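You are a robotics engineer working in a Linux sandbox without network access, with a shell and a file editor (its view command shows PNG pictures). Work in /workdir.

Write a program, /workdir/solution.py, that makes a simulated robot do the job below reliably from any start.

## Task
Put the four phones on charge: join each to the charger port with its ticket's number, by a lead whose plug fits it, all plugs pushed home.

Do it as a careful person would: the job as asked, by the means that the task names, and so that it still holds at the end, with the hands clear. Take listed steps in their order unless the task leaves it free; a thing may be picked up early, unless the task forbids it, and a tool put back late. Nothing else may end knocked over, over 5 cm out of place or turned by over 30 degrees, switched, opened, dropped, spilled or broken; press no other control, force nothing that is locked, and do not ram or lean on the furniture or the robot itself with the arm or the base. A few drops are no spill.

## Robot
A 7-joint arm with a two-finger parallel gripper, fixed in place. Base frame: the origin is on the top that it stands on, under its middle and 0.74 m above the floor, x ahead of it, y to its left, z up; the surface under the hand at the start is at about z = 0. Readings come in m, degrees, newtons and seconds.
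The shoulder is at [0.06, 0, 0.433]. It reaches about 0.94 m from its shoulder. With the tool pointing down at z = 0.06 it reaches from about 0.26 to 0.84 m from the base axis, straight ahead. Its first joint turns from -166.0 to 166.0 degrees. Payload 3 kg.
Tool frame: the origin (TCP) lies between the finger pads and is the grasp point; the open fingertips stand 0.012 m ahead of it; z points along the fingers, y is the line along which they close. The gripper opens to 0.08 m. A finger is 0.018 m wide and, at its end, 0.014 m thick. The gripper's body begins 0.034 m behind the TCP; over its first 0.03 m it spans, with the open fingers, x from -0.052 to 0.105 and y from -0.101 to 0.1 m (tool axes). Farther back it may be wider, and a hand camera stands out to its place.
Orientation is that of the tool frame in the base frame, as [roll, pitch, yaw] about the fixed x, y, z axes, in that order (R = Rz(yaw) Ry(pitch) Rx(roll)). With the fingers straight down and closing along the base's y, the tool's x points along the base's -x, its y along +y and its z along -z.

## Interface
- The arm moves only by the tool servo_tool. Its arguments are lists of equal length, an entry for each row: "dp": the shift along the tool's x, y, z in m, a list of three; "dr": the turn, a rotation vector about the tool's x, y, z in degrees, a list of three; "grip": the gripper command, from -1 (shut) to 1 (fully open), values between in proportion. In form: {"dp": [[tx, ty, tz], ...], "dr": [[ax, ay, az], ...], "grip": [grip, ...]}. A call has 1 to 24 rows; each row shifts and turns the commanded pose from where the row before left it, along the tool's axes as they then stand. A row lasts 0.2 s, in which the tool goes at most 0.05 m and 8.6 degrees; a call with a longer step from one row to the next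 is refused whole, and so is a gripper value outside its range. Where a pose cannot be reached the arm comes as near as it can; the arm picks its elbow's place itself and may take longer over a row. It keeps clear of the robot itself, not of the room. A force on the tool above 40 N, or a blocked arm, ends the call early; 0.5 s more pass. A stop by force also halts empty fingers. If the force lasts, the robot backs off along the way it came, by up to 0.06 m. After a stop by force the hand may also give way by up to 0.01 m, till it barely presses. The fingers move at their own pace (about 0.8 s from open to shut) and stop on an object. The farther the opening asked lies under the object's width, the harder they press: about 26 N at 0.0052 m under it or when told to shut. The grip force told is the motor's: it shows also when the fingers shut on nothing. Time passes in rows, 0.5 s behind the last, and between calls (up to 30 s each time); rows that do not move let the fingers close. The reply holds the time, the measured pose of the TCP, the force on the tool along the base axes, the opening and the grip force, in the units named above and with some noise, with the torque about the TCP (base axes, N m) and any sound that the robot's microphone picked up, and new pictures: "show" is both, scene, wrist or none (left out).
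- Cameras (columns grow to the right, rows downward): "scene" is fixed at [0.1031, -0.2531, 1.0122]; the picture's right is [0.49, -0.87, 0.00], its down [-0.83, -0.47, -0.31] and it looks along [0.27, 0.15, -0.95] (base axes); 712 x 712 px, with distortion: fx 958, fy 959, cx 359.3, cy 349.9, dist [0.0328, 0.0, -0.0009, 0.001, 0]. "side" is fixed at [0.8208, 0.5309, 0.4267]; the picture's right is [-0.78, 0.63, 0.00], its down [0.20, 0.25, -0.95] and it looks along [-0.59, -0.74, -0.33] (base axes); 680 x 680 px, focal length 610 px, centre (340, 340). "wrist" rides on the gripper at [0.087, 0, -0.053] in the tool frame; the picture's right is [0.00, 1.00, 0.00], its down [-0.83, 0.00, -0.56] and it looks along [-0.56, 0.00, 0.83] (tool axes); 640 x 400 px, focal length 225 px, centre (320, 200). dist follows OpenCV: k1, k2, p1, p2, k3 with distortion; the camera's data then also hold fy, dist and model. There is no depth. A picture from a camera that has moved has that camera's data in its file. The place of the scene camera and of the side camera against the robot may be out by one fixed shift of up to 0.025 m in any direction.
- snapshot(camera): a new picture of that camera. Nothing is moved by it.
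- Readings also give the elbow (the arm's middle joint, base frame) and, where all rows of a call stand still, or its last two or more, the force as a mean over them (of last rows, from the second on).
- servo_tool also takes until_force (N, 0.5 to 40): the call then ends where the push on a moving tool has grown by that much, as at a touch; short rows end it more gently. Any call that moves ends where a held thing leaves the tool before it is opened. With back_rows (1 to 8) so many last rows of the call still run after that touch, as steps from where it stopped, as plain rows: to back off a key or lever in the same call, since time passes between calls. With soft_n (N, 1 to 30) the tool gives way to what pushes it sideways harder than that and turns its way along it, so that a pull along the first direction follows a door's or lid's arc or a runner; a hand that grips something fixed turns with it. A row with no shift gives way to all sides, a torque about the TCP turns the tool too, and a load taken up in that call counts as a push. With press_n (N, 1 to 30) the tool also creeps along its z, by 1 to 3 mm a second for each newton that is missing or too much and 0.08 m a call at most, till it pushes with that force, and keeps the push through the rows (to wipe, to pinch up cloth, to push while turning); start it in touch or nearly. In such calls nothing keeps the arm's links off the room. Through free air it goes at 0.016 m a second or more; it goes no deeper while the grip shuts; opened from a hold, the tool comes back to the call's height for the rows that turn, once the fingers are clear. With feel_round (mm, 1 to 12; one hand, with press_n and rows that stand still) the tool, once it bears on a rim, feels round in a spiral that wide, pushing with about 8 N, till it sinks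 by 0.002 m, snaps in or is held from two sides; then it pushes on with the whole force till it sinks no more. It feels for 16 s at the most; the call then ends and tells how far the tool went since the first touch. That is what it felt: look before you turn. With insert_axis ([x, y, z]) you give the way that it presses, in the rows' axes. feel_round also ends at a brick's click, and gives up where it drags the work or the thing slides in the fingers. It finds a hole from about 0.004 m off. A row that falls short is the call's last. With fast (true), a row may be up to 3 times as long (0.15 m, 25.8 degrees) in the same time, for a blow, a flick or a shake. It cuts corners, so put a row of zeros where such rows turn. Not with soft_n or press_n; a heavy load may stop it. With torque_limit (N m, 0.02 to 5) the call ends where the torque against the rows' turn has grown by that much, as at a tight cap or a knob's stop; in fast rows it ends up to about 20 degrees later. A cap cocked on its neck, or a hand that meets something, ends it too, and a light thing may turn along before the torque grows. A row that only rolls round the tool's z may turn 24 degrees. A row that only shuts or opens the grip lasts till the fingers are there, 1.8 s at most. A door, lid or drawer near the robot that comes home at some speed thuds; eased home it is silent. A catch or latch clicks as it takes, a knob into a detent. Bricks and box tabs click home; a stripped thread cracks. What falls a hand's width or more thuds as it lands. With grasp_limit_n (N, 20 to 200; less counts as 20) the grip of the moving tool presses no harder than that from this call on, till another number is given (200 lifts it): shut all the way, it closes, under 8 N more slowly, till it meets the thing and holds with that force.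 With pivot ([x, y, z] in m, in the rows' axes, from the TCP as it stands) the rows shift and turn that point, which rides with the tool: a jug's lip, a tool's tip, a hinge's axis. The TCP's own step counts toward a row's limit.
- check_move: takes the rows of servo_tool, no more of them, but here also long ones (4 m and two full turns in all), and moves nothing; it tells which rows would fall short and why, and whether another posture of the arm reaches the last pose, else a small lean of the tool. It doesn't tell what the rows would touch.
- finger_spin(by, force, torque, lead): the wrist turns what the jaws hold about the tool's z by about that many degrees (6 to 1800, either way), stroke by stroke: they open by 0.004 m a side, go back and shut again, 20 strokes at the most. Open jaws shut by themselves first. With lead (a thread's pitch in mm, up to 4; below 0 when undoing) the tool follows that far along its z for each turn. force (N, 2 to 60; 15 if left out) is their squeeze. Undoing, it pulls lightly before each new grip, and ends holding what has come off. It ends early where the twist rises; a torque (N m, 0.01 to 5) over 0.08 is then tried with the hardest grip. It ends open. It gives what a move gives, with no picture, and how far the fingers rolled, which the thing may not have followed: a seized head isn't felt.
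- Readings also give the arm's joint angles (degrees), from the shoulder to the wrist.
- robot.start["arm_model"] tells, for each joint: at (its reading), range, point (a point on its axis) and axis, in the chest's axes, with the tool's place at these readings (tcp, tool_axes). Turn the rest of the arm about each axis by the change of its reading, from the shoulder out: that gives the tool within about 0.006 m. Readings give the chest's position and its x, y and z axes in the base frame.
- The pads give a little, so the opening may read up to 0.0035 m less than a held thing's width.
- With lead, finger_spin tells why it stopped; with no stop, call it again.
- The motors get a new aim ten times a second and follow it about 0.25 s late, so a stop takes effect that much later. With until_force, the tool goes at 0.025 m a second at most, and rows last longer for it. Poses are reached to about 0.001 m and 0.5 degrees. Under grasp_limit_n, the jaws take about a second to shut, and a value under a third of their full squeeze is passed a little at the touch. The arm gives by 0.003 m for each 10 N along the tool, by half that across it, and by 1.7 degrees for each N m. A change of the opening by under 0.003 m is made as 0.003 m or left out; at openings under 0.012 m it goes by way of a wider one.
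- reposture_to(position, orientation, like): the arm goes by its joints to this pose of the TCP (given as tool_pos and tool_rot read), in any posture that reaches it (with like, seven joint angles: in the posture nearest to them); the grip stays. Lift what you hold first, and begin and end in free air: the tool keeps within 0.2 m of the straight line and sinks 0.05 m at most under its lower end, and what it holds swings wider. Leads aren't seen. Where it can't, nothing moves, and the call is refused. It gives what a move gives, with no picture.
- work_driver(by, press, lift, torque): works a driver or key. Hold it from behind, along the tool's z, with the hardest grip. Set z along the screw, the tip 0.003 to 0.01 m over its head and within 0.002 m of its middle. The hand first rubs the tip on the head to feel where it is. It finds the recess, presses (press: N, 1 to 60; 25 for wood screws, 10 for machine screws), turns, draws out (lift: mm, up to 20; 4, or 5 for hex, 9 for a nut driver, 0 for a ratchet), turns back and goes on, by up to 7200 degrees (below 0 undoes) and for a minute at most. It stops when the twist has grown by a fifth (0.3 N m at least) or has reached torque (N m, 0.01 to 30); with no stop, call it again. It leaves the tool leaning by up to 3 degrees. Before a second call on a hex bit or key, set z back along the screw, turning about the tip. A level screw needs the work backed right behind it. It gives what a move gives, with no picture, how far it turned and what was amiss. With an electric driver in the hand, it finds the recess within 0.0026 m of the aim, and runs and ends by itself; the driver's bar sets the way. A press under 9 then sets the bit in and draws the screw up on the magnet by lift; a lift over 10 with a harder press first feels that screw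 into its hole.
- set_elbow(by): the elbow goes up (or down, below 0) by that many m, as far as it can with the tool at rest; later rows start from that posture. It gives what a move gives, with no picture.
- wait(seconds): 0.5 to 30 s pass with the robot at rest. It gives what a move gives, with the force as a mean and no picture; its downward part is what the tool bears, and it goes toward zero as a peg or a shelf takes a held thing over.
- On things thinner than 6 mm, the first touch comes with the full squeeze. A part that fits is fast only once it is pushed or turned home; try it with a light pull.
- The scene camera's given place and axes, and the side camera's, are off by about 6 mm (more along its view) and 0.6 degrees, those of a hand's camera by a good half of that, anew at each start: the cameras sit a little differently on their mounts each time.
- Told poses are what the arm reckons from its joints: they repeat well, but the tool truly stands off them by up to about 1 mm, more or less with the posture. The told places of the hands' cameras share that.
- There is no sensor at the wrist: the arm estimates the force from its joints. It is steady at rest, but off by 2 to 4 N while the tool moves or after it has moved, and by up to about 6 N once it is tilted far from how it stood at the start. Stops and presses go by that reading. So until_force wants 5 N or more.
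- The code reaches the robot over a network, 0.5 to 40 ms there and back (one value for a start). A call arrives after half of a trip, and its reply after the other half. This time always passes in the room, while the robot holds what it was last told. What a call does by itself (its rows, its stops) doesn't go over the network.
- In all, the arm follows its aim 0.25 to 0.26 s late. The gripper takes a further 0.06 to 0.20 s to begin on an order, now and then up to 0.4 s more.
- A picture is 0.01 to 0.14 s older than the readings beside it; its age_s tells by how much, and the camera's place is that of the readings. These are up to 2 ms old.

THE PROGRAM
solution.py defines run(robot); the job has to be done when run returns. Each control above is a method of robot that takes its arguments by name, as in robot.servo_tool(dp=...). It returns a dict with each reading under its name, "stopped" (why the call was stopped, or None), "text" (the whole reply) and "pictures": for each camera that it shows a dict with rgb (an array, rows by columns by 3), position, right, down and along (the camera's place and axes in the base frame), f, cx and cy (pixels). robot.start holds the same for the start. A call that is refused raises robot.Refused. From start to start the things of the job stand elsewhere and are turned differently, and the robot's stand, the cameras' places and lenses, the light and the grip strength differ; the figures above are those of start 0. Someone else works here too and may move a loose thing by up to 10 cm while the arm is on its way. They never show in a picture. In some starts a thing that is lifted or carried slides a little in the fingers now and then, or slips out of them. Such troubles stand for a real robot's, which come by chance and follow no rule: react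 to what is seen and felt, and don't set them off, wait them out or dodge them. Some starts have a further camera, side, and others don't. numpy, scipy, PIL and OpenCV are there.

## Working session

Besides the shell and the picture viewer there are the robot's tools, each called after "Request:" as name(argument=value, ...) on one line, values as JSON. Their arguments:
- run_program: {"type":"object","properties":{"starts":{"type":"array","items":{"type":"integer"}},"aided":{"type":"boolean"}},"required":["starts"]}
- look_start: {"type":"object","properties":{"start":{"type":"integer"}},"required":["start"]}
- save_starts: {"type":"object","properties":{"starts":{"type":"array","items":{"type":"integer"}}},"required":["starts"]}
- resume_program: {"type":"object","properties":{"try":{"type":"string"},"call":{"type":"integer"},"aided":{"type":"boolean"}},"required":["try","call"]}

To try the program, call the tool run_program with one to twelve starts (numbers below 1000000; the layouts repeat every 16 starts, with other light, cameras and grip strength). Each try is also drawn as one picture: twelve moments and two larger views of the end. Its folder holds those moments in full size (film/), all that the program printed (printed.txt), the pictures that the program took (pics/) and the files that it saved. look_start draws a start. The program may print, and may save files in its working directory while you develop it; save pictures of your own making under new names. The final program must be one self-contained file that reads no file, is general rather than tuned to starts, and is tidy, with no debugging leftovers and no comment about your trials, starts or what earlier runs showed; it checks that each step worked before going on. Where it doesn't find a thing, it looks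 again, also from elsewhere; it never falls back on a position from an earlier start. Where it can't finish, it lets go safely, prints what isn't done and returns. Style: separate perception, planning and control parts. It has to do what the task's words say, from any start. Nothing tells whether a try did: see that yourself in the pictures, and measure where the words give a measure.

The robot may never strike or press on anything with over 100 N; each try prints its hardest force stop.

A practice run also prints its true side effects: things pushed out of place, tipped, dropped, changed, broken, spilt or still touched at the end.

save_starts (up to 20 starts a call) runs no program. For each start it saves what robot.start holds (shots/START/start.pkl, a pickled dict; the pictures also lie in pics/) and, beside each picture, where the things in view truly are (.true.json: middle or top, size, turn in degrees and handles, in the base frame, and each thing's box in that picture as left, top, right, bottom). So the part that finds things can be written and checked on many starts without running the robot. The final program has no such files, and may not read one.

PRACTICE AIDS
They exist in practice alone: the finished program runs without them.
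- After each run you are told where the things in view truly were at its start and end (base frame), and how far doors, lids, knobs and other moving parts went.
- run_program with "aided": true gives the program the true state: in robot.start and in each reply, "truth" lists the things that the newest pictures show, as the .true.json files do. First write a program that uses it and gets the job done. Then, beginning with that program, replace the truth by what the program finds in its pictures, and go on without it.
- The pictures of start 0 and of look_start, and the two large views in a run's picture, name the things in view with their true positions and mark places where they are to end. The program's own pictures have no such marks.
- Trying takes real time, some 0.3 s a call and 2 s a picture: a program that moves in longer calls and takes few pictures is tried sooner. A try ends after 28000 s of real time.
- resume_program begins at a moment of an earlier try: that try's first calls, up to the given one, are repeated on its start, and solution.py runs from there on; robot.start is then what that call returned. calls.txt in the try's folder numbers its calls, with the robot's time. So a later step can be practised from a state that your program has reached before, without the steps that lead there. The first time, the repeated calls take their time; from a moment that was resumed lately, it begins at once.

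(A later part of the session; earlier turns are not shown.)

```bash
cd /workdir; cat src/h_job.py
```

```text
# ======================================================================================
# The job
# ======================================================================================

class GiveUp(Exception):
    """The job can't go on."""


TRAVEL_HEIGHT = 0.105
PECKS = 14


class Job:
    def __init__(self, robot):
        self.robot, self.arm = robot, Arm(robot)
        self.rack = self.hue = self.ground = None
        self.phones, self.ends = [], []

    @property
    def taken(self):
        return [end.sits_in for end in self.ends if end.sits_in]

    # ---- Getting about and looking

    def route(self, goal):
        """Up, across and down to the goal."""
        here = self.arm.aim
        return [pose.shifted(Z * (TRAVEL_HEIGHT - pose.p[2])) for pose in (here, goal)
                if pose.p[2] < TRAVEL_HEIGHT - 0.005] + [goal]

    def untwist(self):
        """Brings the empty hand up over the middle of the mat, and the arm into its plain posture."""
        here = self.arm.aim
        if here.p[2] < 0.19:
            self.arm.move(here.shifted(Z * (0.2 - here.p[2])))
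        self.arm.untwist(Pose(self.rack((0.04, 0.1, 0.26)), hand_axes(heading_of(-self.rack.R[:, 1]), 10.0)))

    def travel(self, *options):
        """Brings the empty hand to the first of the poses that can be reached; tells whether there was one."""
        for again in (False, True):
            if again or (self.rack and self.arm.is_twisted and self.arm.aim.p[2] > 0.19):
                self.untwist()
            for goal in options:
                if self.arm.can_reach(*self.route(goal)) and self.arm.move(*self.route(goal), rest=1):
                    return True
            if not (self.rack and self.arm.is_twisted):
                break
        return False

    def look_from(self, at, yaw=0.0, lean=34.0):
        """A picture from a place in the rack frame, or from as near to it as the arm gets."""
        self.arm.gap = FULL_OPENING
        pose = self.rack * camera_pose(at, yaw - 90.0, lean)
        inward = unit((0.5, 0.0, 0.3) - pose.p)
        self.travel(*(pose.shifted(inward * back) for back in (0.0, 0.03, 0.06, 0.1, 0.16)))
        return self.arm.look()

    def look_at_mat(self, x, y, height, end=None):
        view = self.look_from((x, y, height))
        mat = MatView(view, self.hue, end and end.colour, [other.colour for other in self.ends])
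        self.ground.update(mat)
        return mat

    def plugs_in(self, mat, kinds):
        seats = [socket.seat(self.rack)(-X * BODY_LENGTH / 2) for socket in self.taken]
        shadows = [mat.view.on_level(mat.view.project(seat), 0.004) for seat in seats]
        return [plug for plug in find_plugs(mat, self.rack, kinds)
                if all(np.linalg.norm(plug.middle - shadow) > 0.014 for shadow in shadows)]

    # ---- Taking stock

    def find_rack(self):
        pictures = self.robot.start["pictures"]
        views = (View(pictures[name]) for name in ("wrist", "scene", "side") if name in pictures)
        for view in itertools.chain(views, self.wide_views()):
            rack = spot_rack(view)
            if rack is not None:
                self.rack = rack
                rack = spot_rack(self.look_from((0.0, -0.02, 0.26)))
            if rack is not None:
                self.rack = rack
                return
        raise GiveUp("the charger was not found")

    def wide_views(self):
        for azimuth in (0, 35, -35, 70, -70):
            if self.travel(camera_pose(turn(Z, azimuth) @ (0.42, 0.0, 0.45), azimuth + 180.0, 34.0)):
                yield self.arm.look()
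                yield View(self.robot.snapshot(camera="scene")["pictures"]["scene"])

    def read_rack(self):
        """Measures the rack and the camera's mount, and returns the phones' sockets and their ports."""
        views, sides = [self.arm.look()], {}
        for shift in (0.0, 0.025, -0.02):
            views.append(self.look_from((0.1 + shift, -0.04, 0.2 + shift), -60.0, 25.0))
            views.append(self.look_from((-0.04 - shift, -0.04, 0.2 + shift), 30.0, 25.0))
            for side in (-1, 1):
                sides[side] = self.socket_view(side * 0.157, shift)
                views.append(sides[side])
            self.rack, self.arm.mount, count, error = fit_rack(views, self.rack)
            numbers = match_tickets(views, self.rack)
            sockets = [read_socket(sides[np.sign(x)], self.rack, x) for x, _ in CRADLES]
            if count >= 14 and error < 0.2 and numbers is not None and all(sockets):
                phones = [Socket(f"the phone with ticket {number + 1}", kind, np.array([x, 0.0, SOCKET_Z]))
                          for number, (kind, x) in zip(numbers, sockets)]
                return phones, [Socket(f"port {number + 1}", WIDE, np.array([PORT_X[number], 0.0, PORT_Z]))
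                                for number in numbers]
        raise GiveUp("the tickets or the sockets could not be read")

    def socket_view(self, x, shift=0.0):
        return self.look_from((np.clip(x, -0.11, 0.14), 0.1 + shift, 0.17 + abs(shift)), 0.0, 52.0)

    def roll_for(self, socket):
        """The least roll of the hand with which it gets to a socket."""
        if any(self.can_serve(socket, body_grip(lean)) for lean in (8, 20, 32)):
            return 0.0
        away = -np.sign(self.rack.R[0, 0])
        return next((away * roll for roll in (22, 28, 32, 35) if self.can_serve(socket, tail_grip(away * roll))), away * 38)

    def can_serve(self, socket, grip):
        """Whether the hand, standing at grip in a plug's frame, can push that plug into the socket."""
        return self.arm.can_reach(*self.route((socket.seat(self.rack) * grip).shifted(-X * 0.002)))

    def find_leads(self):
        views = [self.look_from((x, 0.1, 0.26)) for x in (0.17, -0.1)]
        self.hue, self.ground = mat_hue(views, self.rack), Ground(self.rack)
        mats, plugs, ends = [MatView(view, self.hue) for view in views], [], None
        further = (self.look_at_mat(x, y, 0.22) for y in (0.07, 0.19) for x in (-0.17, 0.04, 0.25))
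        for count, mat in enumerate(itertools.chain(mats, further)):
            self.ground.update(mat)
            plugs += self.plugs_in(mat, KINDS)
            ends = sort_into_leads(plugs, [phone.kind for phone in self.phones])
            if count and ends and all(end.seen and end.other.seen for end in ends):
                break
        if not ends:
            raise GiveUp("a fitting lead was not found for every phone")
        return ends

    def find(self, end):
        """A fresh close view of a loose plug: the view and the plug, or two Nones."""
        places = [(x, y, 0.24) for y in (0.09, 0.2) for x in (-0.15, 0.04, 0.22)]
        if end.seen:
            last = self.rack.inverse()(end.seen.middle)
            places.sort(key=lambda place: np.hypot(place[0] - last[0], place[1] - last[1]))
            places.insert(0, (last[0], last[1] + 0.01, 0.19))
        for _ in range(9):
            if not places:
                break
            x, y, height = places.pop(0)
            mat = self.look_at_mat(x, y, height, end)
            if plug := self.spot(end, self.plugs_in(mat, end.kinds())):
                end.seen, found = plug, self.rack.inverse()(plug.middle)
                if height < 0.2 and np.hypot(found[0] - x, found[1] + 0.01 - y) < 0.035:
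                    return mat, plug
                places.insert(0, (found[0], found[1] + 0.01, 0.19))
        return None, None

    def spot(self, end, plugs):
        """Of the plugs in a view, the one that is most likely this end, lying flat or on its edge."""
        colours = [other.colour for other in self.ends]
        plugs = [plug for plug in plugs
                 if min(colours, key=lambda colour: np.linalg.norm(colour - plug.colour)) is end.colour
                 and plug.kind.name == end.kind.name and (plug.kind is end.kind or plug.quality > 0.82)]
        return max(plugs, key=lambda plug: plug.quality + 0.1 * (plug.kind is end.kind), default=None)

    def survey(self):
        """Looks where the loose plugs lie now, since a cord that is moved sweeps others along."""
        loose = [end for end in self.ends if not end.sits_in]
        if len(loose) > 1:
            along = [end.place(self.rack)[0] for end in loose]
            mat = self.look_at_mat((min(along) + max(along)) / 2, 0.12, 0.26)
            plugs = [plug for plug in self.plugs_in(mat, KINDS) if plug.quality > 0.7]
            for end in loose:
                end.seen = self.spot(end, plugs) or end.seen

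    def follow_cord(self, end, cord):
        """Moves the camera along a cord from its first points; yields each view, the cord so far and its stretch."""
        station = 6
        while station - 3 < len(cord):
            x, y, _ = self.rack.inverse()(cord[min(station, len(cord) - 1)])
            mat = self.look_at_mat(x, y, 0.19, end)
            cord = trace_cord(mat, cord[:max(station - 6, 2)], end.colour)
            yield mat, cord, (station - 6, station + 6)
            station += 12

    def review(self):
        """Looks at the plugs that should be home, and marks those that are not; tells whether all were."""
        doubted = [end for end in self.ends if end.sits_in and not end.doubted]
        for aside, out in ((0.0, 0.02), (0.03, 0.01), (-0.03, 0.03)):
            view = None
            for end in sorted(doubted, key=lambda end: end.sits_in.place[0]):
                x = end.sits_in.place[0]
                if view is None or x > station + 0.055:
                    station = x + 0.04
                    view = self.look_from((station + aside, out, 0.2))
                mat = MatView(view, self.hue, end.colour, [other.colour for other in self.ends])
                if is_home(mat, end.kind, end.sits_in.seat(self.rack)):
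                    doubted.remove(end)
        for end in doubted:
            end.doubted = True
        return not doubted

    # ---- Taking up and laying down

    def touch_mat(self, hand):
        """Lowers the hand from above this pose till the fingertips touch; gives the height of the touch over it."""
        self.arm.move(hand.shifted(Z * 0.0065), step=0.015)
        self.arm.push(-Z * 0.013, 5.5, step=0.0007)
        return self.arm.pose.p[2] - hand.p[2]

    def take(self, end, grip, clearance):
        """Closes the fingers just over the mat; gives how far over it if they hold something, else None."""
        self.arm.gap = grip.opening
        if self.arm.move(*self.route(grip.hand.shifted(Z * 0.03))):
            level = self.touch_mat(grip.hand)
            if level < 0.0024:
                self.arm.shift(Z * clearance)
                self.arm.set_fingers(0.0)
                if grip.span[0] < self.arm.opening < grip.span[1]:
                    end.misses.clear()
                    return self.arm.pose.p[2] - grip.hand.p[2] - level
        end.misses.append(grip.hand.p)
        self.let_go(grip.opening)
        return None

    def first_in_reach(self, grips):
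        return next((grip for grip in grips if self.arm.can_reach(*self.route(grip.hand))), None)

    def let_go(self, opening, way=Z):
        """Opens the fingers a little and rises so high that a cord caught on them slides off."""
        self.arm.set_fingers(opening)
        clear = self.arm.aim.shifted(way * 0.025)
        for height, outward in ((0.21, 0.0), (0.21, 0.06), (0.12, 0.06)):
            top = clear.shifted(Z * (height - clear.p[2]) + X * outward)
            if self.arm.can_reach(clear, top):
                self.arm.move(clear, top, step=0.03)
                return
        self.arm.move(clear)

    def holds(self, width):
        return self.arm.opening > EMPTY and abs(self.arm.opening - width) < 0.002

    def pick(self, end, grip):
        """Takes a plug off the mat; gives its pose in the tool frame, or None."""
        clearance = self.take(end, grip, TOUCH_GAP if grip.width > 0.006 else 0.0005)
        if clearance is None:
            return None
        hand = self.arm.aim
        plug = hand * grip.held
        self.ground.forget(plug([(x, 0, 0) for x in np.arange(-0.045, 0.011, 0.011)]), 0.012)
        self.arm.move(hand.shifted(Z * 0.01), hand.shifted(Z * 0.04 - plug.R[:, 0] * 0.015), step=0.012)
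        return grip.held.shifted(-hand.R.T @ Z * clearance)

    def lay_down(self, end, held):
        """Lays the plug in the fingers on a clear part of the mat, pointing more toward the rack."""
        here = self.arm.aim
        heading = heading_of((here * held).R[:, 0])
        swing = np.clip(wrap(heading_of(-self.rack.R[:, 1]) - heading), -80, 80)
        facing, lean = heading_of(np.cross(Z, here.R[:, 1])), np.degrees(np.arcsin(here.R[2, 0]))
        behind = (here * held)(-X * BODY_LENGTH / 2) - here.p
        height = max(here.p[2], 0.06)
        up = here.shifted(Z * (height - here.p[2]) + self.rack.R[:, 1] * max(0.06 - self.rack.inverse()(here.p)[1], 0))
        spots = self.ground.free_spots(end, end.seen.middle)
        for spot, share in itertools.product(spots, (1.0, 0.5, 0.0)):
            hand = hand_on_mat(spot - turn(Z, swing * share) @ behind, facing + swing * share, lean)
            over = hand.shifted(Z * (height - hand.p[2]) - turn(Z, heading + swing * share)[:, 0] * 0.015)
            if (abs(wrist_turn(hand)) < WRIST_RANGE and has_room(hand, 0.026, self.rack, self.taken)
                    and self.arm.can_reach(up, over, hand)):
                self.arm.move(up, over, step=0.025)
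                self.touch_mat(hand.shifted(Z * 0.002))
                break
        else:
            self.arm.move(up)
            self.arm.push(-Z * height, 5.5, step=0.001)
        end.seen, end.wipes = Plug(end.kind, self.arm.pose * held), 0
        self.let_go(self.arm.opening + 0.01)

    def flatten(self, end, plug):
        """Wipes across a tilted plug with shut fingers till it lies flat; tells whether the hand got there.

        Its twisted cord may let it stay flat only one way round, so the two ways are tried in turn.
        """
        across = plug.pose.R[:, 1] * (-1) ** len(end.wiped_at)
        hands = (hand_on_mat(plug.middle - across * 0.007, heading_of(plug.pose.R[:, 0]) + skew, 0.0)
                 .shifted(Z * end.kind.thickness) for skew in (0, -30, 30, 180, -60, 60))
        for hand in hands:
            path = [hand.shifted(Z * 0.02), hand, hand.shifted(across * 0.036)]
            if (abs(wrist_turn(hand)) < WRIST_RANGE and all(has_room(pose, 0.0, self.rack, self.taken) for pose in path)
                    and self.arm.can_reach(*self.route(path[0]), *path[1:])):
                break
        else:
            return False
        self.arm.gap = 0.0
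        self.arm.move(*self.route(path[0]), hand.shifted(Z * 0.013))
        self.arm.push(-Z * 0.016, 5.5, step=0.001)
        for _ in range(6):
            if self.arm.pose.p[2] < hand.p[2] + 0.0009:
                break
            self.arm.shift(across * 0.006, step=0.002, press_n=5.0)
            self.arm.aim = self.arm.pose
        end.may_be_tilted, end.wipes = False, end.wipes + 1
        end.wiped_at.append(plug.middle)
        end.seen = Plug(end.kind, plug.pose.shifted((self.arm.pose.p - hand.p) * (0.5, 0.5, 0.0)))
        self.let_go(0.0)
        return True

    def find_pinch(self, end, plug, stations):
        """The cord of a loose plug, from as near the plug as it can be followed, and the best pinch on it."""
        if plug:
            start = cord_stub(plug.pose)
        else:
            other = end.other.sits_in.seat(self.rack) if end.other.sits_in else getattr(self.find(end.other)[1], "pose", None)
            if other is None:
                return None, None
            *_, (_, whole, _) = self.follow_cord(end, cord_stub(other))
            start = whole[-5:15:-1]
        for mat, cord, stretch in itertools.islice(self.follow_cord(end, start), stations):
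            grips = cord_grips(mat, cord, stretch, self.rack, self.taken, end.most_clutter())
            if grip := self.first_in_reach(end.untried(grips)[:12]):
                return cord, grip
        return None, None

    def tow(self, end, plug, stations=4):
        """Draws a plug that can't be taken as it lies (or, with None, isn't in sight) to a better place by its cord."""
        cord, grip = self.find_pinch(end, plug, stations)
        if grip is None or self.take(end, grip, 0.0005) is None:
            return
        chain = np.vstack([plug.middle if plug else cord[0], cord[:grip.along + 1]]) * (1, 1, 0) + Z * 0.002
        self.ground.forget(cord[:grip.along + 8], 0.006)
        self.ground.forget(np.linspace(chain[1], 2 * chain[0] - chain[1], 5), 0.012)
        slack = (CORD_LENGTH - grip.along * CORD_STEP if plug else (len(cord) - grip.along) * CORD_STEP) - 0.06
        ahead = unit(cord[grip.along - 2] - cord[grip.along])
        askew = wrap(heading_of(-self.rack.R[:, 1]) - heading_of(ahead))
        swing = np.clip(askew - np.clip(askew, -30, 30), -70, 70) * stiffness(chain)
        start = self.arm.aim
        raised = start.shifted(Z * 0.03 - ahead * 0.015)
        for spot, lying in self.ground.tows(end, chain, swing, slack):
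            hand = Pose(np.array([spot[0], spot[1], start.p[2] + 0.003]), turn(Z, swing) @ start.R)
            path = [raised, hand.shifted(Z * 0.025 + unit(lying - spot) * 0.02), hand]
            if (has_room(hand, 0.02, self.rack, self.taken) and abs(wrist_turn(hand)) < WRIST_RANGE
                    and self.arm.can_reach(*path)):
                self.arm.move(*path[:2], hand.shifted(Z * 0.003), step=0.015)
                end.seen = Plug(end.kind, level_pose(lying, heading_of(lying - spot)))
                break
        self.let_go(0.016)

    # ---- Plugging

    def carry(self, held, socket):
        """Brings the plug in the fingers to a place in front of a socket; gives two views of it, or None."""
        gate = socket.seat(self.rack).nudged([-0.05, 0, 0, 0, 0, 0]) * held.inverse()
        here, out = self.arm.aim, self.rack.R[:, 1]
        low = min(hand(HAND_POINTS)[:, 2].min() - hand.p[2] for hand in (here, gate))
        height = max(0.062, 0.055 - low)
        away = out * max(0.07 - self.rack.inverse()(here.p)[1], 0.0)
        for aside, rise in ((0.0, 0.0), (0.07, 0.0), (0.07, 0.05)):
            up, over = (hand.shifted(Z * (height + rise - hand.p[2])) for hand in (here, gate))
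            path = [up, up.shifted(away + X * aside), over.shifted(out * 0.012)]
            if self.arm.can_reach(*path, over, gate):
                views = [self.arm.look() for legs in (path, [over.shifted(-out * 0.012)])
                         if self.arm.move(*legs, step=0.025, swing=6.0, rest=1)]
                return views if len(views) == 2 else None
        return None

    def measure_held(self, end, held, socket, views):
        """The plug's pose in the fingers; None if it is rolled more than the hand can make up for at the socket."""
        if end.kind is ROUND or socket.roll:
            return held
        # What lies behind the tip can feign a roll in one of the views, but hardly in both.
        roll = min((held_roll(view, end.kind, held) for view in views), key=abs)
        if abs(roll) <= 2.5:
            return held
        for left in (0.0, 3.0):
            rolled = held * Pose(np.zeros(3), turn(X, roll - left * np.sign(roll)))
            hand = socket.seat(self.rack) * rolled.inverse()
            if has_room(hand, end.kind.width, self.rack, self.taken, 0.001) and self.arm.can_reach(hand):
                return rolled
        return None

    def plug_in(self, end, held, socket):
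        """Feels for the socket with light pecks, the first on the face beside it; tells whether the plug went home."""
        arm, seat, width, length = self.arm, socket.seat(self.rack), self.arm.opening, end.kind.tip_length
        inward, search, faces = seat.R[:, 0], SocketSearch(), []

        def tip():
            return (seat.inverse() * arm.pose * held)(X * length)

        def hand_at(depth, aside, up):
            return seat.nudged([depth - length, aside, up, 0, 0, 0]) * held.inverse()

        arm.heard("snap")
        path = [hand_at(-0.012, 0.0034, tip()[2]), hand_at(-0.012, 0.0034, 0.0), hand_at(-0.007, 0.0034, 0.0)]
        for _ in range(PECKS):
            if not arm.move(*path, step=0.012) or not self.holds(width):
                break
            if not arm.push(inward * (length + 0.018), 8.0, step=0.0015):
                break
            touch = tip()
            if not faces or touch[0] < np.median(faces) + 0.0009:
                faces.append(touch[0])
            elif self.push_home(inward, lambda: tip()[0] - np.median(faces) - length):
                socket.place[0] = self.rack.inverse()((arm.pose * held).p)[0]
                return True
            search.missed(touch[1:])
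            clear = np.median(faces) - 0.003
            path = [arm.aim.shifted(inward * (clear - tip()[0])), hand_at(clear, *search.best())]
        arm.shift(-inward * (tip()[0] + 0.025), step=0.01)
        return False

    def push_home(self, inward, depth):
        """Pushes till the plug has snapped in and is home; depth() is below zero while it isn't."""
        snapped = False
        for force in (17.0, 20.0, 23.0):
            before = depth()
            self.arm.push(inward * (force / 2000 + 0.003 - before), force)
            just_snapped = self.arm.heard("snap")
            snapped = snapped or just_snapped
            if (snapped and depth() > -0.0005) or (depth() - before < 0.0005 and not just_snapped):
                break
        return snapped and depth() > -0.0012

    def deliver(self, end, held, socket):
        """Carries the plug in the fingers to a socket and plugs it in, or else lays it down again."""
        width = self.arm.opening
        views = self.carry(held, socket)
        measured = views and self.holds(width) and self.measure_held(end, held, socket, views)
        if measured and self.plug_in(end, measured, socket):
            end.sits_in = socket
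            self.let_go(max(width, 0.009) + 0.005, unit(-self.arm.aim.R[:, 2] + self.rack.R[:, 1] * 0.05))
        elif self.arm.opening > EMPTY:
            end.may_be_tilted = end.kind is not ROUND
            self.lay_down(end, held)
        else:
            end.seen = Plug(end.kind, self.arm.pose * held)
            self.let_go(0.02)

    def draw_out(self, end):
        """Takes a plug out of a socket by its strain relief, with the hand rolled as its own socket needs it.

        Gives the plug's pose in the tool frame, or None. A doubted plug that isn't felt there is loose.
        """
        seat = end.sits_in.seat(self.rack)
        hand = seat * tail_grip(end.socket.roll)
        self.arm.gap = 0.028 if end.doubted else 0.02
        if not self.travel(hand.shifted(-hand.R[:, 2] * 0.025)):
            return None
        self.arm.move(hand, step=0.008)
        self.arm.set_fingers(0.0)
        held = self.arm.pose.inverse() * seat if 0.003 < self.arm.opening < 0.0065 else None
        if held:
            self.arm.move(hand.shifted(-seat.R[:, 0] * 0.03), step=0.004)
            self.arm.heard("pop")
        else:
            self.let_go(0.02, -hand.R[:, 2])
        if held or end.doubted:
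            end.seen, end.sits_in = Plug(end.kind, seat.shifted(-seat.R[:, 0] * 0.05)), None
        end.doubted = end.sits_in is not None
        return held

    def bring_on(self, end, socket):
        """Takes a loose plug to a socket if it can be gripped well enough, and else moves it to where it can."""
        mat, plug = self.find(end)
        if plug and (end.may_be_tilted or plug.kind is not end.kind) and end.wipes < 2 and self.flatten(end, plug):
            return
        grips = end.untried(plug_grips(mat, plug, self.rack, self.taken, end.most_clutter())) if plug else []
        grip = self.first_in_reach(grip for grip in grips[:20]
                                   if not grip.width or self.can_serve(socket, grip.held.inverse()))
        if grip is None:
            self.tow(end, plug)
        elif held := self.pick(end, grip):
            if grip.width and plug.kind is end.kind and self.holds(grip.width - 0.0006):
                self.deliver(end, held, socket)
            else:
                end.may_be_tilted = bool(grip.width) and end.kind is not ROUND
                self.lay_down(end, held)

    def park(self, end):
        """Moves a loose plug out of the way of the cords to come."""
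        end.parkings += 1
        mat, plug = self.find(end)
        if plug:
            grip = self.first_in_reach(plug_grips(mat, plug, self.rack, self.taken, end.most_clutter())[:20])
            if grip is None:
                self.tow(end, plug, 1)
            elif held := self.pick(end, grip):
                self.lay_down(end, held)

    def advance(self, end):
        """Does the next thing that brings a plug nearer to its socket."""
        blocker = next((other for other in self.ends if other is not end and other.sits_in in end.needs()), None)
        covered = next((other for other, threat in end.threats(self.ends, self.rack).items()
                        if threat > 0.4 and other.parkings < 2), None)
        if blocker:
            if held := self.draw_out(blocker):
                self.lay_down(blocker, held)
        elif end.sits_in:
            if held := self.draw_out(end):
                self.deliver(end, held, end.socket)
        elif covered:
            self.park(covered)
        else:
            self.bring_on(end, end.socket.helper or end.socket)

    def do(self):
        self.find_rack()
        self.phones, ports = self.read_rack()
        leads = self.find_leads()
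        for phone in self.phones:
            phone.roll = self.roll_for(phone)
        for phone in self.phones:
            if phone.roll:
                plan_help(phone, self.phones, self.rack)
        self.ends = self.ground.ends = share_out(leads, self.phones, ports, self.rack)
        self.work()

    def work(self):
        """Goes on till all plugs are seen to be home, or the others have had all their turns."""
        while True:
            end = next_end(self.ends, self.rack)
            if end is None and self.review():
                return
            if end:
                end.turns += 1
                self.advance(end)
            if end and end.done:
                self.survey()
            if self.arm.heard("pop"):
                self.review()

    def stand_clear(self):
        self.arm.set_fingers(max(self.arm.gap, 0.022))
        self.arm.shift(Z * max(0.2 - self.arm.aim.p[2], 0.01))


def run(robot):
    job = Job(robot)
    try:
        job.do()
    except (GiveUp, robot.Refused) as reason:
        print(f"Stopped: {reason}.")
    job.stand_clear()
    undone = [end.socket.name for end in job.ends if not end.done]
    if undone or not job.ends:
        print("Not done: no plug is home in " + (", ".join(undone) or "any socket") + ".")
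    else:
        print("All four phones are joined to their ports.")
```

```bash
cd /workdir; cat src/e_plan.py
```

```text
# ======================================================================================
# Planning: which plug goes where, and in which order
# ======================================================================================

TURNS = 14
NEAR_CORD = 0.032


@dataclass(eq=False)
class Socket:
    """A charger port or a phone's socket.

    roll is what the hand needs to get there past the robot's plate. A plug can be gripped that way
    only while a helper socket holds it. in_the_way lists the sockets whose plugs the rolled hand would hit.
    """
    name: str
    kind: Kind
    place: np.ndarray
    roll: float = 0.0
    helper: "Socket" = None
    in_the_way: tuple = ()

    def seat(self, rack):
        """The pose of a plug that is home in it."""
        return rack * level_pose(self.place, -90.0)

    @property
    def box(self):
        """The room that a plug in it takes, in the rack frame."""
        return self.place - (0.008, 0.0, 0.012), self.place + (0.008, 0.045, 0.005)


@dataclass(eq=False)
class End:
    """One plug of a lead: where it was last seen, where it belongs and where it sits."""
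    colour: np.ndarray
    kind: Kind
    seen: Plug = None
    other: "End" = None
    socket: Socket = None
    sits_in: Socket = None
    doubted: bool = False
    turns: int = 0
    parkings: int = 0
    may_be_tilted: bool = False
    wipes: int = 0
    wiped_at: list = field(default_factory=list)
    misses: list = field(default_factory=list)

    @property
    def done(self):
        return self.sits_in is self.socket and not self.doubted

    def kinds(self):
        """What a loose plug of this lead may look like."""
        kinds = [self.kind] + [self.other.kind] * (self.other.sits_in is None)
        return kinds + [self.kind.on_edge()] * (self.kind is not ROUND)

    def needs(self):
        """The sockets besides its own that no other plug may sit in till this one is home."""
        return [socket for socket in (*self.socket.in_the_way, self.sits_in or self.socket.helper)
                if socket not in (None, self.socket)]

    def most_clutter(self):
        """How much may lie in the fingers' way, in square centimetres: more, the longer it takes."""
        return 0.2 + 0.04 * self.turns

    def untried(self, grips):
        return [grip for grip in grips if all(np.linalg.norm(grip.hand.p - miss) > 0.007 for miss in self.misses)]

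    def pose(self, rack):
        """Where it is, as far as that is known."""
        return self.seen.pose if self.seen and not self.sits_in else (self.sits_in or self.socket).seat(rack)

    def place(self, rack):
        """The middle of its body, in the rack frame."""
        return rack.inverse()(self.pose(rack)(-X * BODY_LENGTH / 2))

    def coming_cord(self, rack, both=False):
        """The curve of as much of the cord as will lie anew once this plug, or both, are home."""
        if both or self.other.sits_in:
            return bow(self.socket.seat(rack), self.other.socket.seat(rack), 0.2, 1.0)
        return bow(self.socket.seat(rack), self.other.pose(rack), 0.0, 0.5)[:40]

    def threats(self, ends, rack):
        """For each other loose plug, from 0 to 1, how surely the coming cord will cover it."""
        cord, threats = self.coming_cord(rack), {}
        for end in ends:
            if end.seen and not end.sits_in and end is not self:
                gap = distance_to(cord[:20] if end is self.other else cord, end.seen.pose([-X * 0.008, -X * 0.025]))
                threats[end] = max(1 - gap.min() / NEAR_CORD, 0.0)
        return threats


def bow(first, last, sag, firmness):
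    """The curve of a cord between two plugs.

    It leaves them along their axes, turned toward each other by sag; firmness is how well the last holds it.
    """
    start, stop = first(-X * TAIL_LENGTH), last(-X * TAIL_LENGTH)
    share, reach = np.linspace(0, 1, 61)[:, None], np.linspace(0, 0.4, 81)[:, None, None]
    bows = ((1 - share) ** 3 * start + share ** 3 * stop
            + 3 * share * (1 - share) ** 2 * (start - reach * first.R[:, 0] + sag * (stop - start))
            + 3 * share ** 2 * (1 - share) * (stop - firmness * reach * last.R[:, 0] - sag * (stop - start)))
    lengths = np.linalg.norm(np.diff(bows, axis=1), axis=2).sum(1)
    return bows[np.argmin(np.abs(lengths - CORD_LENGTH))]


def distance_to(curve, points):
    """How far points are from a curve, seen from above."""
    return np.linalg.norm((points[:, None] - curve)[..., :2], axis=2).min(1)


def sort_into_leads(plugs, kinds):
    """The phone ends of the leads, one for each of the kinds, from sightings; None if a lead is missing."""
    plugs, groups = distinct(plugs), []
    for plug in (plug for plug in plugs if plug.quality > 0.78):
        group = min(groups, key=lambda group: np.linalg.norm(group[0].colour - plug.colour), default=None)
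        if group is None or np.linalg.norm(group[0].colour - plug.colour) > SAME_COLOUR:
            groups.append([plug])
        elif len(group) == 1 and (group[0].kind is WIDE) != (plug.kind is WIDE):
            group.append(plug)
    groups = sorted(groups, key=lambda group: -sum(plug.quality for plug in group))[:len(kinds)]
    if len(groups) < len(kinds):
        return None
    ends = []
    clash = [[any(plug.kind not in (WIDE, kind) for plug in group) for kind in kinds] for group in groups]
    for row, column in zip(*linear_sum_assignment(clash)):
        if clash[row][column]:
            return None
        colour = np.mean([plug.colour for plug in groups[row]], 0)
        alike = groups[row] + [plug for plug in plugs if np.linalg.norm(plug.colour - colour) < 0.6 * SAME_COLOUR]
        small, wide = (End(colour, kind, next((plug for plug in alike if plug.kind is kind), None))
                       for kind in (kinds[column], WIDE))
        small.other, wide.other = wide, small
        ends.append(small)
    return ends


def plan_help(phone, phones, rack):
    """Picks the helper for a phone that needs a rolled hand: a socket of the same kind, in easy reach."""
    phone.helper = next((other for other in phones if other.kind is phone.kind and not other.roll), None)
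    palm = rack.inverse()((phone.seat(rack) * tail_grip(phone.roll))(HAND_POINTS))
    phone.in_the_way = tuple(other for other in phones if other is not phone and gap_to(palm, other.box) < 0.005)


def share_out(ends, phones, ports, rack):
    """Gives each lead a phone that it fits and that phone's port, and returns all plugs in working order."""
    def along(end):
        return rack.inverse()((end.seen or end.other.seen).middle)[0]

    def cost(end, phone, port):
        crossed = (along(end) - along(end.other)) * (phone.place[0] - port.place[0]) < 0
        return 100 * (end.kind is not phone.kind) + 0.1 * crossed + (along(end) - phone.place[0]) ** 2

    costs = [[cost(end, phone, port) for phone, port in zip(phones, ports)] for end in ends]
    for row, column in zip(*linear_sum_assignment(costs)):
        ends[row].socket, ends[row].other.socket = phones[column], ports[column]
    ends = sorted(ends, key=lambda end: (bool(end.socket.roll), abs(along(end.other) - end.other.socket.place[0])))
    return [each for end in ends for each in (end.other, end)]


def next_end(ends, rack):
    """The plug to work on, of those that are not home and not in another's way.

    Stubborn ones wait. A wide plug goes before its other end, as it is the harder one to take once
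    its cord is twisted. Of the rest it is the first whose cord will cover the least.
    """
    def rank(end):
        covers = round(sum(threat * (6 if other.kind is WIDE else 3) for other, threat in end.threats(ends, rack).items()))
        return end.sits_in is None, end.turns // 5, end.kind is not WIDE and end.other in todo, covers

    todo = [end for end in ends if not end.done and end.turns < TURNS + 3 * bool(end.sits_in)]
    needed = [socket for end in ends if end in todo or (end.sits_in and not end.done) for socket in end.needs()]
    return min((end for end in todo if end.socket not in needed), default=None, key=rank)


class SocketSearch:
    """How likely a socket is at each offset (aside, up) from where the tip expects it."""

    def __init__(self):
        self.offsets = plane_grid(np.zeros(2), X[:2], Y[:2], (0.004, 0.005), 0.0002)
        self.chance = sum(share * np.exp(-0.5 * np.sum((self.offsets / spread) ** 2, -1)) / np.prod(spread)
                          for share, spread in ((0.8, (0.0006, 0.0008)), (0.2, (0.0012, 0.002))))

    def best(self):
        catch = ndimage.gaussian_filter(self.chance, 3)
        return self.offsets[np.unravel_index(catch.argmax(), catch.shape)]

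    def missed(self, offset):
        self.chance *= 1 - 0.85 * expit((0.0008 - np.linalg.norm(self.offsets - offset, axis=-1)) / 0.00015)


# ======================================================================================
# Planning: room for the hand, grips, and places on the mat
# ======================================================================================

def box_points(low, high, spacing=0.017):
    axes = [np.linspace(a, b, max(2, int(np.ceil((b - a) / spacing)) + 1)) for a, b in zip(low, high)]
    return np.array(list(itertools.product(*axes)))


HAND_POINTS = np.vstack([box_points((-0.018, -0.101, -0.09), (0.018, 0.101, -0.034)),
                         box_points((-0.052, -0.02, -0.07), (-0.02, 0.02, -0.034)),
                         box_points((0.07, -0.016, -0.07), (0.105, 0.016, -0.038))])
ROBOT_PLATE = ((-0.3, -0.13, 0.06), (0.14, 0.21, 0.1))
RACK_BOXES = (((-0.245, -0.16, 0.0), (0.245, 0.008, 0.028)), ((-0.24, -0.15, 0.0), (0.24, 0.0, 0.043)),
              ((-0.07, -0.085, 0.0), (0.07, 0.0, 0.065)))
TOUCH_GAP = 0.001
EMPTY = 0.0011


def gap_to(points, box):
    return np.linalg.norm(np.maximum(np.maximum(box[0] - points, points - box[1]), 0), axis=1).min()


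def has_room(hand, opening, rack, taken, margin=0.003):
    """Whether the hand stands clear of the robot's plate, the mat, the rack and the plugs in it."""
    body = hand(HAND_POINTS)
    finger = np.vstack([FINGER, box_points((-0.009, 0, -0.009), (0.009, 0.014, 0.012), 0.007)]) + Y * opening / 2
    points = rack.inverse()(np.vstack([body, hand(finger), hand(finger * (1, -1, 1))]))
    return (gap_to(body, ROBOT_PLATE) > 0.007 and body[:, 2].min() > 0.011
            and all(gap_to(points, box) > margin for box in (*RACK_BOXES, *(socket.box for socket in taken))))


def hand_on_mat(point, heading, lean):
    """The hand with its fingertips just on the mat, on both sides of a point at the height of a plug's axis."""
    axes, tilt = hand_axes(heading, lean), np.radians(lean)
    drop = 0.012 * np.cos(tilt) + 0.009 * abs(np.sin(tilt))
    return Pose(np.array([point[0], point[1], 0.004]) - axes[:, 2] * (drop - 0.004) / np.cos(tilt), axes)


@dataclass
class Grip:
    """A way to take hold of something on the mat.

    span is the least and most that the fingers read when they have got it. held is a plug's pose in
    the tool frame, and width what they read when they hold it well enough to plug it in (0 for a grip
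    that can only move it). along counts the points of a cord.
    """
    hand: Pose
    opening: float
    span: tuple
    cost: float
    held: Pose = None
    width: float = 0.0
    along: int = 0


def clutter(mat, hand, opening, own, width):
    """The area, in square centimetres, of other cords and plugs that the fingers would land on or enclose.

    What is to be gripped runs along the x of own and is that wide. Cords may hang above the mat.
    """
    view, areas = mat.view, []
    for height in (0.003, 0.018):
        middle = hand.p + hand.R[:, 2] * (height - hand.p[2]) / hand.R[2, 2]
        points = plane_grid(middle, np.cross(Z, hand.R[:, 1]), hand.R[:, 1], (0.011, opening / 2 + 0.015), 0.001)
        is_own = np.abs(own.inverse()(view.on_level(view.project(points), 0.003))[..., 1]) < width / 2 + 0.002
        blocked = (view.sample(points, mat.cover) > 0.6) & (~is_own | (view.sample(points, mat.foreign) > 0.5))
        areas.append(np.where(view.shows(points), blocked, 0.1).sum() / 100)
    return max(areas)


def plug_grips(mat, plug, rack, taken, most_clutter):
    """Grips on a lying plug, the best first: on its body or strain relief to plug it in, elsewhere to move it."""
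    kind, grips = plug.kind, []
    places = ((-0.0143, 0.006, kind.width, 0.0), (-0.0325, 0.003, 0.0052, 2.5), (-0.004, 0.006, 0.0, 6.0),
              (-0.023, 0.006, 0.0, 6.0), (0.008, EMPTY, 0.0, 6.5))
    for (ahead, least, width, cost), skew, lean, flip in itertools.product(
            places, (0, -14, 14, -28, 28, -42, 42), (8, 20, 32), (0, 180)):
        heading, ahead = heading_of(plug.pose.R[:, 0]) + skew, ahead + (lean - 8) * (-0.00009 if flip else 0.00009)
        lying = level_pose(plug.pose(X * ahead), heading) * level_pose(-X * ahead, 0.0)
        hand = hand_on_mat(plug.pose(X * ahead), heading + flip, lean)
        breadth = 0.006 if ahead < -0.03 else kind.width
        opening = breadth + 0.007 + BODY_LENGTH * abs(np.sin(np.radians(skew)))
        if flip or abs(skew) > (28 if width == kind.width else 14):
            width, cost = 0.0, max(cost, 6.0) + flip / 120
        area = clutter(mat, hand, opening, plug.pose, breadth)
        if area < most_clutter and abs(wrist_turn(hand)) < WRIST_RANGE and has_room(hand, opening, rack, taken):
            cost += lean / 20 + abs(skew) / 14 + 8 * area
            span = least, max(kind.width, kind.thickness) + 0.004
            grips.append(Grip(hand, opening, span, cost, hand.inverse() * lying, width))
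    return sorted(grips, key=lambda grip: grip.cost)


def cord_grips(mat, cord, stretch, rack, taken, most_clutter):
    """Pinches of a stretch of a traced cord; the best, near its first point, first."""
    grips = []
    for along in range(max(stretch[0], 2), min(stretch[1], len(cord) - 2), 2):
        run = level_pose(cord[along], heading_of(cord[along - 2] - cord[along + 2]))
        for skew, flip, lean in itertools.product((0, -22, 22, -42, 42), (0, 180), (6, 25, -12)):
            hand = hand_on_mat(run.p, heading_of(run.R[:, 0]) + skew + flip, lean)
            opening = 0.014 + 0.02 * abs(np.tan(np.radians(skew)))
            area = clutter(mat, hand, opening, run, 0.0055)
            if area < most_clutter and abs(wrist_turn(hand)) < WRIST_RANGE and has_room(hand, opening, rack, taken):
                cost = along / 10 + abs(skew) / 22 + abs(lean - 6) / 20 + flip / 180 + 8 * area
                grips.append(Grip(hand, opening, (EMPTY, 0.0075), cost, along=along))
    return sorted(grips, key=lambda grip: grip.cost)


def body_grip(lean):
    """The hand's pose, in a plug's frame, for holding it by its body."""
    return hand_on_mat(-X * 0.0143, 0.0, lean).shifted(-Z * 0.003)


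def tail_grip(roll):
    """The rolled hand's pose, in a plug's frame, for holding it by its round strain relief."""
    axes = hand_axes(0.0, 10.0, roll)
    return Pose(-X * (TAIL_LENGTH - 0.0015) - axes[:, 2] * 0.0065, axes)


class Ground:
    """What lies where on the mat in front of the rack, as last seen; what wasn't seen counts as covered."""

    STEP = 0.002

    def __init__(self, rack):
        self.rack, self.ends = rack, []
        self.grid = plane_grid(np.array([0.02, 0.16, 0.002]), X, Y, (0.4, 0.16), self.STEP)
        self.covered = np.ones(self.grid.shape[:2], bool)

    def update(self, mat):
        points = self.rack(self.grid)
        seen = mat.view.shows(points)
        self.covered[seen] = mat.view.sample(points, cv2.blur(mat.cover, (3, 3)))[seen] > 0.6

    def forget(self, points, radius):
        """Counts the mat around these points as clear, since what lies there is about to move."""
        for point in self.rack.inverse()(points):
            self.covered &= np.linalg.norm((self.grid - point)[..., :2], axis=-1) > radius

    def crowding(self, points):
        """0 where the fingers would come down clear of everything, rising to 1 on top of something."""
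        clearance = ndimage.distance_transform_edt(~self.covered) * self.STEP
        cells = (self.rack.inverse()(points) - self.grid[0, 0]) / self.STEP
        return np.clip(1 - ndimage.map_coordinates(clearance, cells.T[1::-1], order=1) / 0.038, 0, 1)

    def awkwardness(self, points):
        """How far places are outside the part of the mat where the hand can take a plug from any side."""
        x, y, _ = self.rack.inverse()(points).T
        return np.max([0 * x, 0.06 - y, y - 0.24, x - 0.3, 0.285 - points[:, 0]], 0)

    def wrong_side(self, points, end):
        """How far places are on that side of a lead's other end where its cord would twist or loop."""
        side = np.sign(end.socket.place[0] - end.other.socket.place[0])
        border = max(side * end.other.place(self.rack)[0], side * end.other.socket.place[0])
        return np.maximum(border + 0.04 - side * self.rack.inverse()(points)[:, 0], 0)

    def badness(self, points, end):
        """How poor places are for a loose plug, now and when the other leads are home."""
        x, y, _ = self.rack.inverse()(points).T
        astray = np.hypot(x - end.socket.place[0], y - 0.09)
        crowding = self.crowding(points)
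        for rival in self.ends:
            if not rival.done and rival not in (end, end.other):
                cord = rival.coming_cord(self.rack, both=rival.kind is not WIDE)
                crowding = np.maximum(crowding, 1 - distance_to(cord, points) / 0.045)
        return 4 * crowding + 60 * self.awkwardness(points) + 25 * self.wrong_side(points, end) + 4 * astray

    def spots(self, end, slack):
        """Places on the mat, within slack of the lead's other end if that is fast."""
        spots = self.rack(self.grid[::4, ::4].reshape(-1, 3))
        within = np.linalg.norm(spots - self.rack(end.other.place(self.rack)), axis=1) < slack
        return spots[(within | (end.other.sits_in is None)) & (self.awkwardness(spots) < 0.04)]

    def free_spots(self, end, near):
        """Places close to near at which to lay a plug, the best first; not where it wouldn't lie flat before."""
        spots = self.spots(end, CORD_LENGTH - 0.11)
        cost = self.badness(spots, end) + 5 * np.linalg.norm(spots - near, axis=1)
        for place in end.wiped_at:
            cost += 1.5 * np.maximum(1 - np.linalg.norm(spots - place, axis=1) / 0.09, 0)
        return spots[np.argsort(cost)[:60:6]]

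    def tows(self, end, chain, swing, slack):
        """Places to bring the chain's last point to, each with where its first will lie; the best first.

        A short chain keeps its shape and turns by swing; a long one trails.
        """
        spots = self.spots(end, slack)
        ways = np.linalg.norm(spots - chain[-1], axis=1)
        spots, ways = (each[(ways > 0.025) & (ways < 0.16)] for each in (spots, ways))
        stiff = stiffness(chain)
        lying = stiff * (spots + turn(Z, swing) @ (chain[0] - chain[-1])) + (1 - stiff) * trail(chain, spots)
        cost = self.badness(lying, end) + 2 * self.crowding(spots) + 15 * self.wrong_side(spots, end) + 12 * ways
        return [(spots[k], lying[k]) for k in np.argsort(cost)[:200:5]]


def stiffness(chain):
    """1 for a piece of cord so short that it keeps its shape, falling to 0 for one so long that it trails."""
    return np.clip((24 - len(chain)) / 12, 0, 1)


def trail(chain, goals):
    """Where a chain's first point ends when its last is drawn straight to each of the goals."""
    chains, links = np.repeat(chain[None], len(goals), 0), np.linalg.norm(np.diff(chain, axis=0), axis=1)
    for share in np.linspace(0, 1, 30):
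        chains[:, -1] = chain[-1] + (goals - chain[-1]) * share
        for k in range(len(chain) - 2, -1, -1):
            link = chains[:, k] - chains[:, k + 1]
            length = np.linalg.norm(link, axis=1, keepdims=True) + 1e-9
            chains[:, k] = chains[:, k + 1] + link * np.minimum(links[k] / length, 1)
    return chains[:, 0]
```

```bash
cd /workdir; cat src/g_arm.py; cat dev.py; cat sm.py; python3 build.py devlog.py dev.py; wc solution.py
```

```text
# ======================================================================================
# Control: the arm
# ======================================================================================

class Arm:
    """Straight moves, the fingers and pictures. aim is the commanded pose, from which the robot's rows count."""

    def __init__(self, robot):
        self.robot, self.reading = robot, robot.start
        self.aim, self.gap, self.mount = self.pose, FULL_OPENING, np.zeros(6)
        self.sounds = ""

    @property
    def pose(self):
        axes = Rotation.from_euler("xyz", self.reading["tool_rot"], degrees=True).as_matrix()
        return Pose(np.array(self.reading["tool_pos"], float), axes)

    @property
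    def opening(self):
        return self.reading["gripper_width"]

    def rows(self, goals, step, swing):
        rows, start = [], self.aim
        for goal in goals:
            for end in by_the_front(start, goal):
                change = Rotation.from_matrix(start.R.T @ end.R).as_rotvec()
                shift = end.p - start.p
                count = int(np.ceil(max(1, np.linalg.norm(shift) / step, np.degrees(np.linalg.norm(change)) / swing)))
                for k in range(count):
                    axes = start.R @ Rotation.from_rotvec(change * k / count).as_matrix()
                    rows.append(np.append(axes.T @ shift, np.degrees(change)) / count)
                start = end
        return rows

    def arguments(self, rows):
        return dict(dp=[row[:3].tolist() for row in rows], dr=[row[3:].tolist() for row in rows],
                    grip=[float(np.clip(2 * self.gap / FULL_OPENING - 1, -1, 1))] * len(rows))

    def send(self, rows, **options):
        self.reading = self.robot.servo_tool(**self.arguments(rows), **options)
        self.sounds += str(self.reading.get("heard") or "")

    def can_reach(self, *goals):
        rows = self.rows(goals, 0.05, 8.5)
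        for stretch in (2, 4, 8):
            if len(rows) > 24:
                rows = self.rows(goals, 0.05 * stretch, 8.5 * stretch)
        try:
            return "every row is in reach" in self.robot.check_move(**self.arguments(rows))["text"]
        except self.robot.Refused:
            return False

    def move(self, *goals, step=0.04, swing=8.0, rest=0, **options):
        """Goes through the goals in straight lines; tells whether it got to the last one."""
        rows = self.rows(goals, step, swing) + [np.zeros(6)] * rest
        for first in range(0, len(rows), 24):
            self.send(rows[first:first + 24], **options)
            if self.reading["stopped"]:
                break
        error = goals[-1].inverse() * self.pose
        twist = Rotation.from_matrix(error.R).as_rotvec()
        arrived = not self.reading["stopped"] and np.linalg.norm(error.p) < 0.005 and np.linalg.norm(twist) < 0.035
        # The hand stops a little off its aim at random, so a reading corrects the reckoning only in part.
        trust = 1.0 if not arrived else 0.7 if np.linalg.norm(self.aim.p - goals[-1].p) > 0.04 else 0.25
        self.aim = goals[-1].nudged(trust * np.append(error.p, twist))
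        return arrived

    def shift(self, by, **options):
        return self.move(self.aim.shifted(by), **options)

    def push(self, way, force, step=0.002):
        """Goes along way until the force has grown by that much; tells whether it did."""
        start, axis = self.aim, unit(way)
        self.shift(way, step=step, until_force=force)
        touched = bool(self.reading["stopped"])
        self.aim = start.shifted(axis * ((self.pose.p - start.p) @ axis) if touched else way)
        return touched

    @property
    def is_twisted(self):
        """Whether the upper arm or the forearm has rolled so far that joints may soon reach their ends."""
        _, _, upper_arm, _, forearm, wrist, _ = self.reading["joint angles"]
        return abs(upper_arm) > 45 or abs(forearm) > (100 if wrist > 0 else 60)

    def untwist(self, goal):
        """Goes by the joints, in free air, to a pose in the plain posture: elbow up and forearm not rolled."""
        like = [heading_of(goal.p), 0.0, 0.0, 135.0, 0.0, 30.0, 180.0 - WRIST_MIDDLE - wrist_turn(goal)]
        angles = Rotation.from_matrix(goal.R).as_euler("xyz", degrees=True)
        try:
            self.reading = self.robot.reposture_to(position=goal.p.tolist(), orientation=angles.tolist(), like=like)
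        except self.robot.Refused:
            return
        self.aim = self.pose

    def set_fingers(self, gap):
        self.gap = gap
        self.send([np.zeros(6)])

    def heard(self, sound):
        """Whether this sound has come since it was last asked for."""
        came, self.sounds = sound in self.sounds, self.sounds.replace(sound, "")
        return came

    def look(self):
        picture = self.robot.snapshot(camera="wrist")["pictures"]["wrist"]
        return View(picture, self.pose, self.opening, self.mount)
_run=run
def _fmt(a):
    if isinstance(a,End): return f'End({a.kind.name},{np.round(a.colour.astype(float)).astype(int).tolist()})'
    if isinstance(a,Socket): return a.name.replace('the phone with ticket','phone')
    if isinstance(a,Plug): return f'Plug({a.kind.name},{np.round(a.middle,4).tolist()},{heading_of(a.pose.R[:,0]):.0f},q{a.quality:.2f})'
    if isinstance(a,Pose): return f'P{np.round(a.p*1000,1).tolist()}'
    if isinstance(a,Grip): return f'Grip(lean {np.degrees(np.arcsin(a.hand.R[2,0])):.0f},h{heading_of(np.cross(Z,a.hand.R[:,1])):.0f},'+(f'along {a.along}' if a.held is None else f'at {a.held.inverse().p[0]*1000:.0f}'+'M'*(not a.width))+f',cost {a.cost:.1f})'
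    if isinstance(a,(list,tuple)): return '['+','.join(_fmt(x) for x in a[:8])+']'
    if isinstance(a,(float,np.floating)): return f'{a:.4f}'
    if isinstance(a,MatView): return 'mat'
    return str(a)[:60]
def _dump(j):
    S=[e.socket for e in j.ends];ix=lambda s:None if s is None else S.index(s)
    return dict(covered=j.ground.covered.copy(),sockets=[(s.name,s.kind.name,s.place.copy(),s.roll,ix(s.helper),[ix(n) for n in s.in_the_way]) for s in S],
        ends=[(e.colour,e.seen and (e.seen.pose.p,e.seen.pose.R),j.ends.index(e.other),ix(e.sits_in),e.turns) for e in j.ends])
def _load(j,st):
    K={k.name:k for k in KINDS};d=st['job'];j.rack=Pose(*st['rack']);j.hue=st['hue'];j.arm.mount=st['mount'];j.ground=Ground(j.rack);j.ground.covered=d['covered']
    S=[Socket(n,K[k],p,r) for n,k,p,r,_,_ in d['sockets']]
    for s,x in zip(S,d['sockets']): s.helper=None if x[4] is None else S[x[4]];s.in_the_way=tuple(S[i] for i in x[5] if i!=x[4])
    j.ends=[End(c,s.kind,p and Plug(s.kind,Pose(*p)),None,s,None if i is None else S[i],False,t) for s,(c,p,_,i,t) in zip(S,d['ends'])]
    for e,x in zip(j.ends,d['ends']): e.other=j.ends[x[2]]
    j.ground.ends=j.ends
    j.phones=[s for s in S if s.kind is not WIDE]
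def run(robot):
    if 'RESUME' in globals():
        def do(self):
            _load(self,_pickle.loads(RESUME));self.arm.gap=self.arm.opening
            (globals().get('experiment') or Job.work)(self)
        Job.do=do
    r=Logged(robot);state=[]
    def wrapm(name):
        f=getattr(Job,name)
        def g(self,*a):
            if name=='measure_held': self._dbg=None
            old=r.tag;r.tag=name
            if name in('advance','tow','lay_down','park','flatten'): r.pr('>>',name,_fmt(a),'call',r.n,'t',self.arm.reading['time'])
            if name in ('measure_held','plug_in'): r.log.append(('state',name,dict(kind=a[0].kind.name,held=(a[1].p,a[1].R),hue=self.hue,mount=self.arm.mount,rack=(self.rack.p,self.rack.R),seat=a[2].place.copy() if len(a)>2 else None)))
            if name=='advance': r.log.append(('state',name,dict(hue=self.hue,mount=self.arm.mount,rack=(self.rack.p,self.rack.R),call=r.n,job=_dump(self),end=self.ends.index(a[0]))))
            if name=='advance': r.pr('## threats',[(_fmt(e),[(_fmt(o),round(v,2)) for o,v in e.threats(self.ends,self.rack).items() if v]) for e in self.ends if e.sits_in is not e.socket])
            out=f(self,*a);r.tag=old
            if name not in('advance','tow','lay_down','carry','park','survey') or (name=='carry' and out is None): r.pr('<<',name,_fmt(a) if name in('roll_for','take') else '','=',_fmt(out) if name!='measure_held' or out is None else 'roll %.1f'%np.degrees(Rotation.from_matrix(a[1].R.T@out.R).as_rotvec()[0]))
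            return out
        setattr(Job,name,g)
    for n in 'find_rack read_rack find_leads roll_for find touch_mat take lay_down tow carry measure_held plug_in draw_out advance review untwist park flatten survey'.split(): wrapm(n)
    try: _run(r)
    finally:
        for _,_,l in r.log:
            for c,p in list((l.get('pictures') or {}).items()):
                if c!='wrist': del l['pictures'][c]
        r.save()
import sys,re
for f in sys.argv[1:]:
    print('==',f);line=''
    for l in open(f'runs/{f}/log.txt'):
        l=l.strip()
        if l.startswith('>> advance'):
            print(line);m=re.match(r'>> advance \[End\((\w+),(.*)\)\] call (\d+) t (.*)',l);line=f'{m[3]} t{float(m[4]):.0f} {m[1]}{m[2]}:'
        elif l.startswith('>>'): line+=' '+l.split()[1].upper()+(re.search(r'End(\(.*?\))',l)[1] if 'park' in l else '')
        elif l.startswith('<< find '): line+=' '+(re.sub(r'.*Plug\(\w+,\[(.*), [\d.]+\],(.*)\)\]',r'(\1 \2)',l) if 'Plug' in l else 'NOTFOUND')
        elif l.startswith('<< take'): line+=' '+re.sub(r'<< take .*Grip\(lean (.*),cost.*= (.*)',r'take[\1]=\2',l)
        elif l.startswith('<< plug_in'): line+=' in='+l.split()[-1]
        elif l.startswith('<< measure_held') and 'roll 0.0' not in l and 'roll -0.0' not in l: line+=' '+l.split('= ')[-1]
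        elif l.startswith('<< flatten') and 'False' in l: line+='=False'
        elif l.startswith('<< draw_out'): line+=' out'+('=None' if 'None' in l else '')
        elif l.startswith('<< review'): line+=' review='+l.split()[-1]
        elif l.startswith('<< untwist'): line+=' untwist'
        elif l.startswith('<< carry'): line+=' carry=False'
        elif l.startswith('<< roll_for') and '0.0000' not in l.split()[-1][:6]: line+=' '+l[3:]
        elif 'passed its limit' in l or 'blocked' in l: line+=' !!FORCE(%s %s)'%tuple(l.split()[:2])
        elif (' pop' in l and 'draw_out' not in l) or 'thud' in l: line+=' !!SOUND(%s)'%' '.join(l.split()[:2]+l.split()[-1:])
        elif 'left the' in l or 'slid' in l: line+=' !!SLIP(%s)'%l.split()[0]
    print(line)
 1749 10182 86863 solution.py
```

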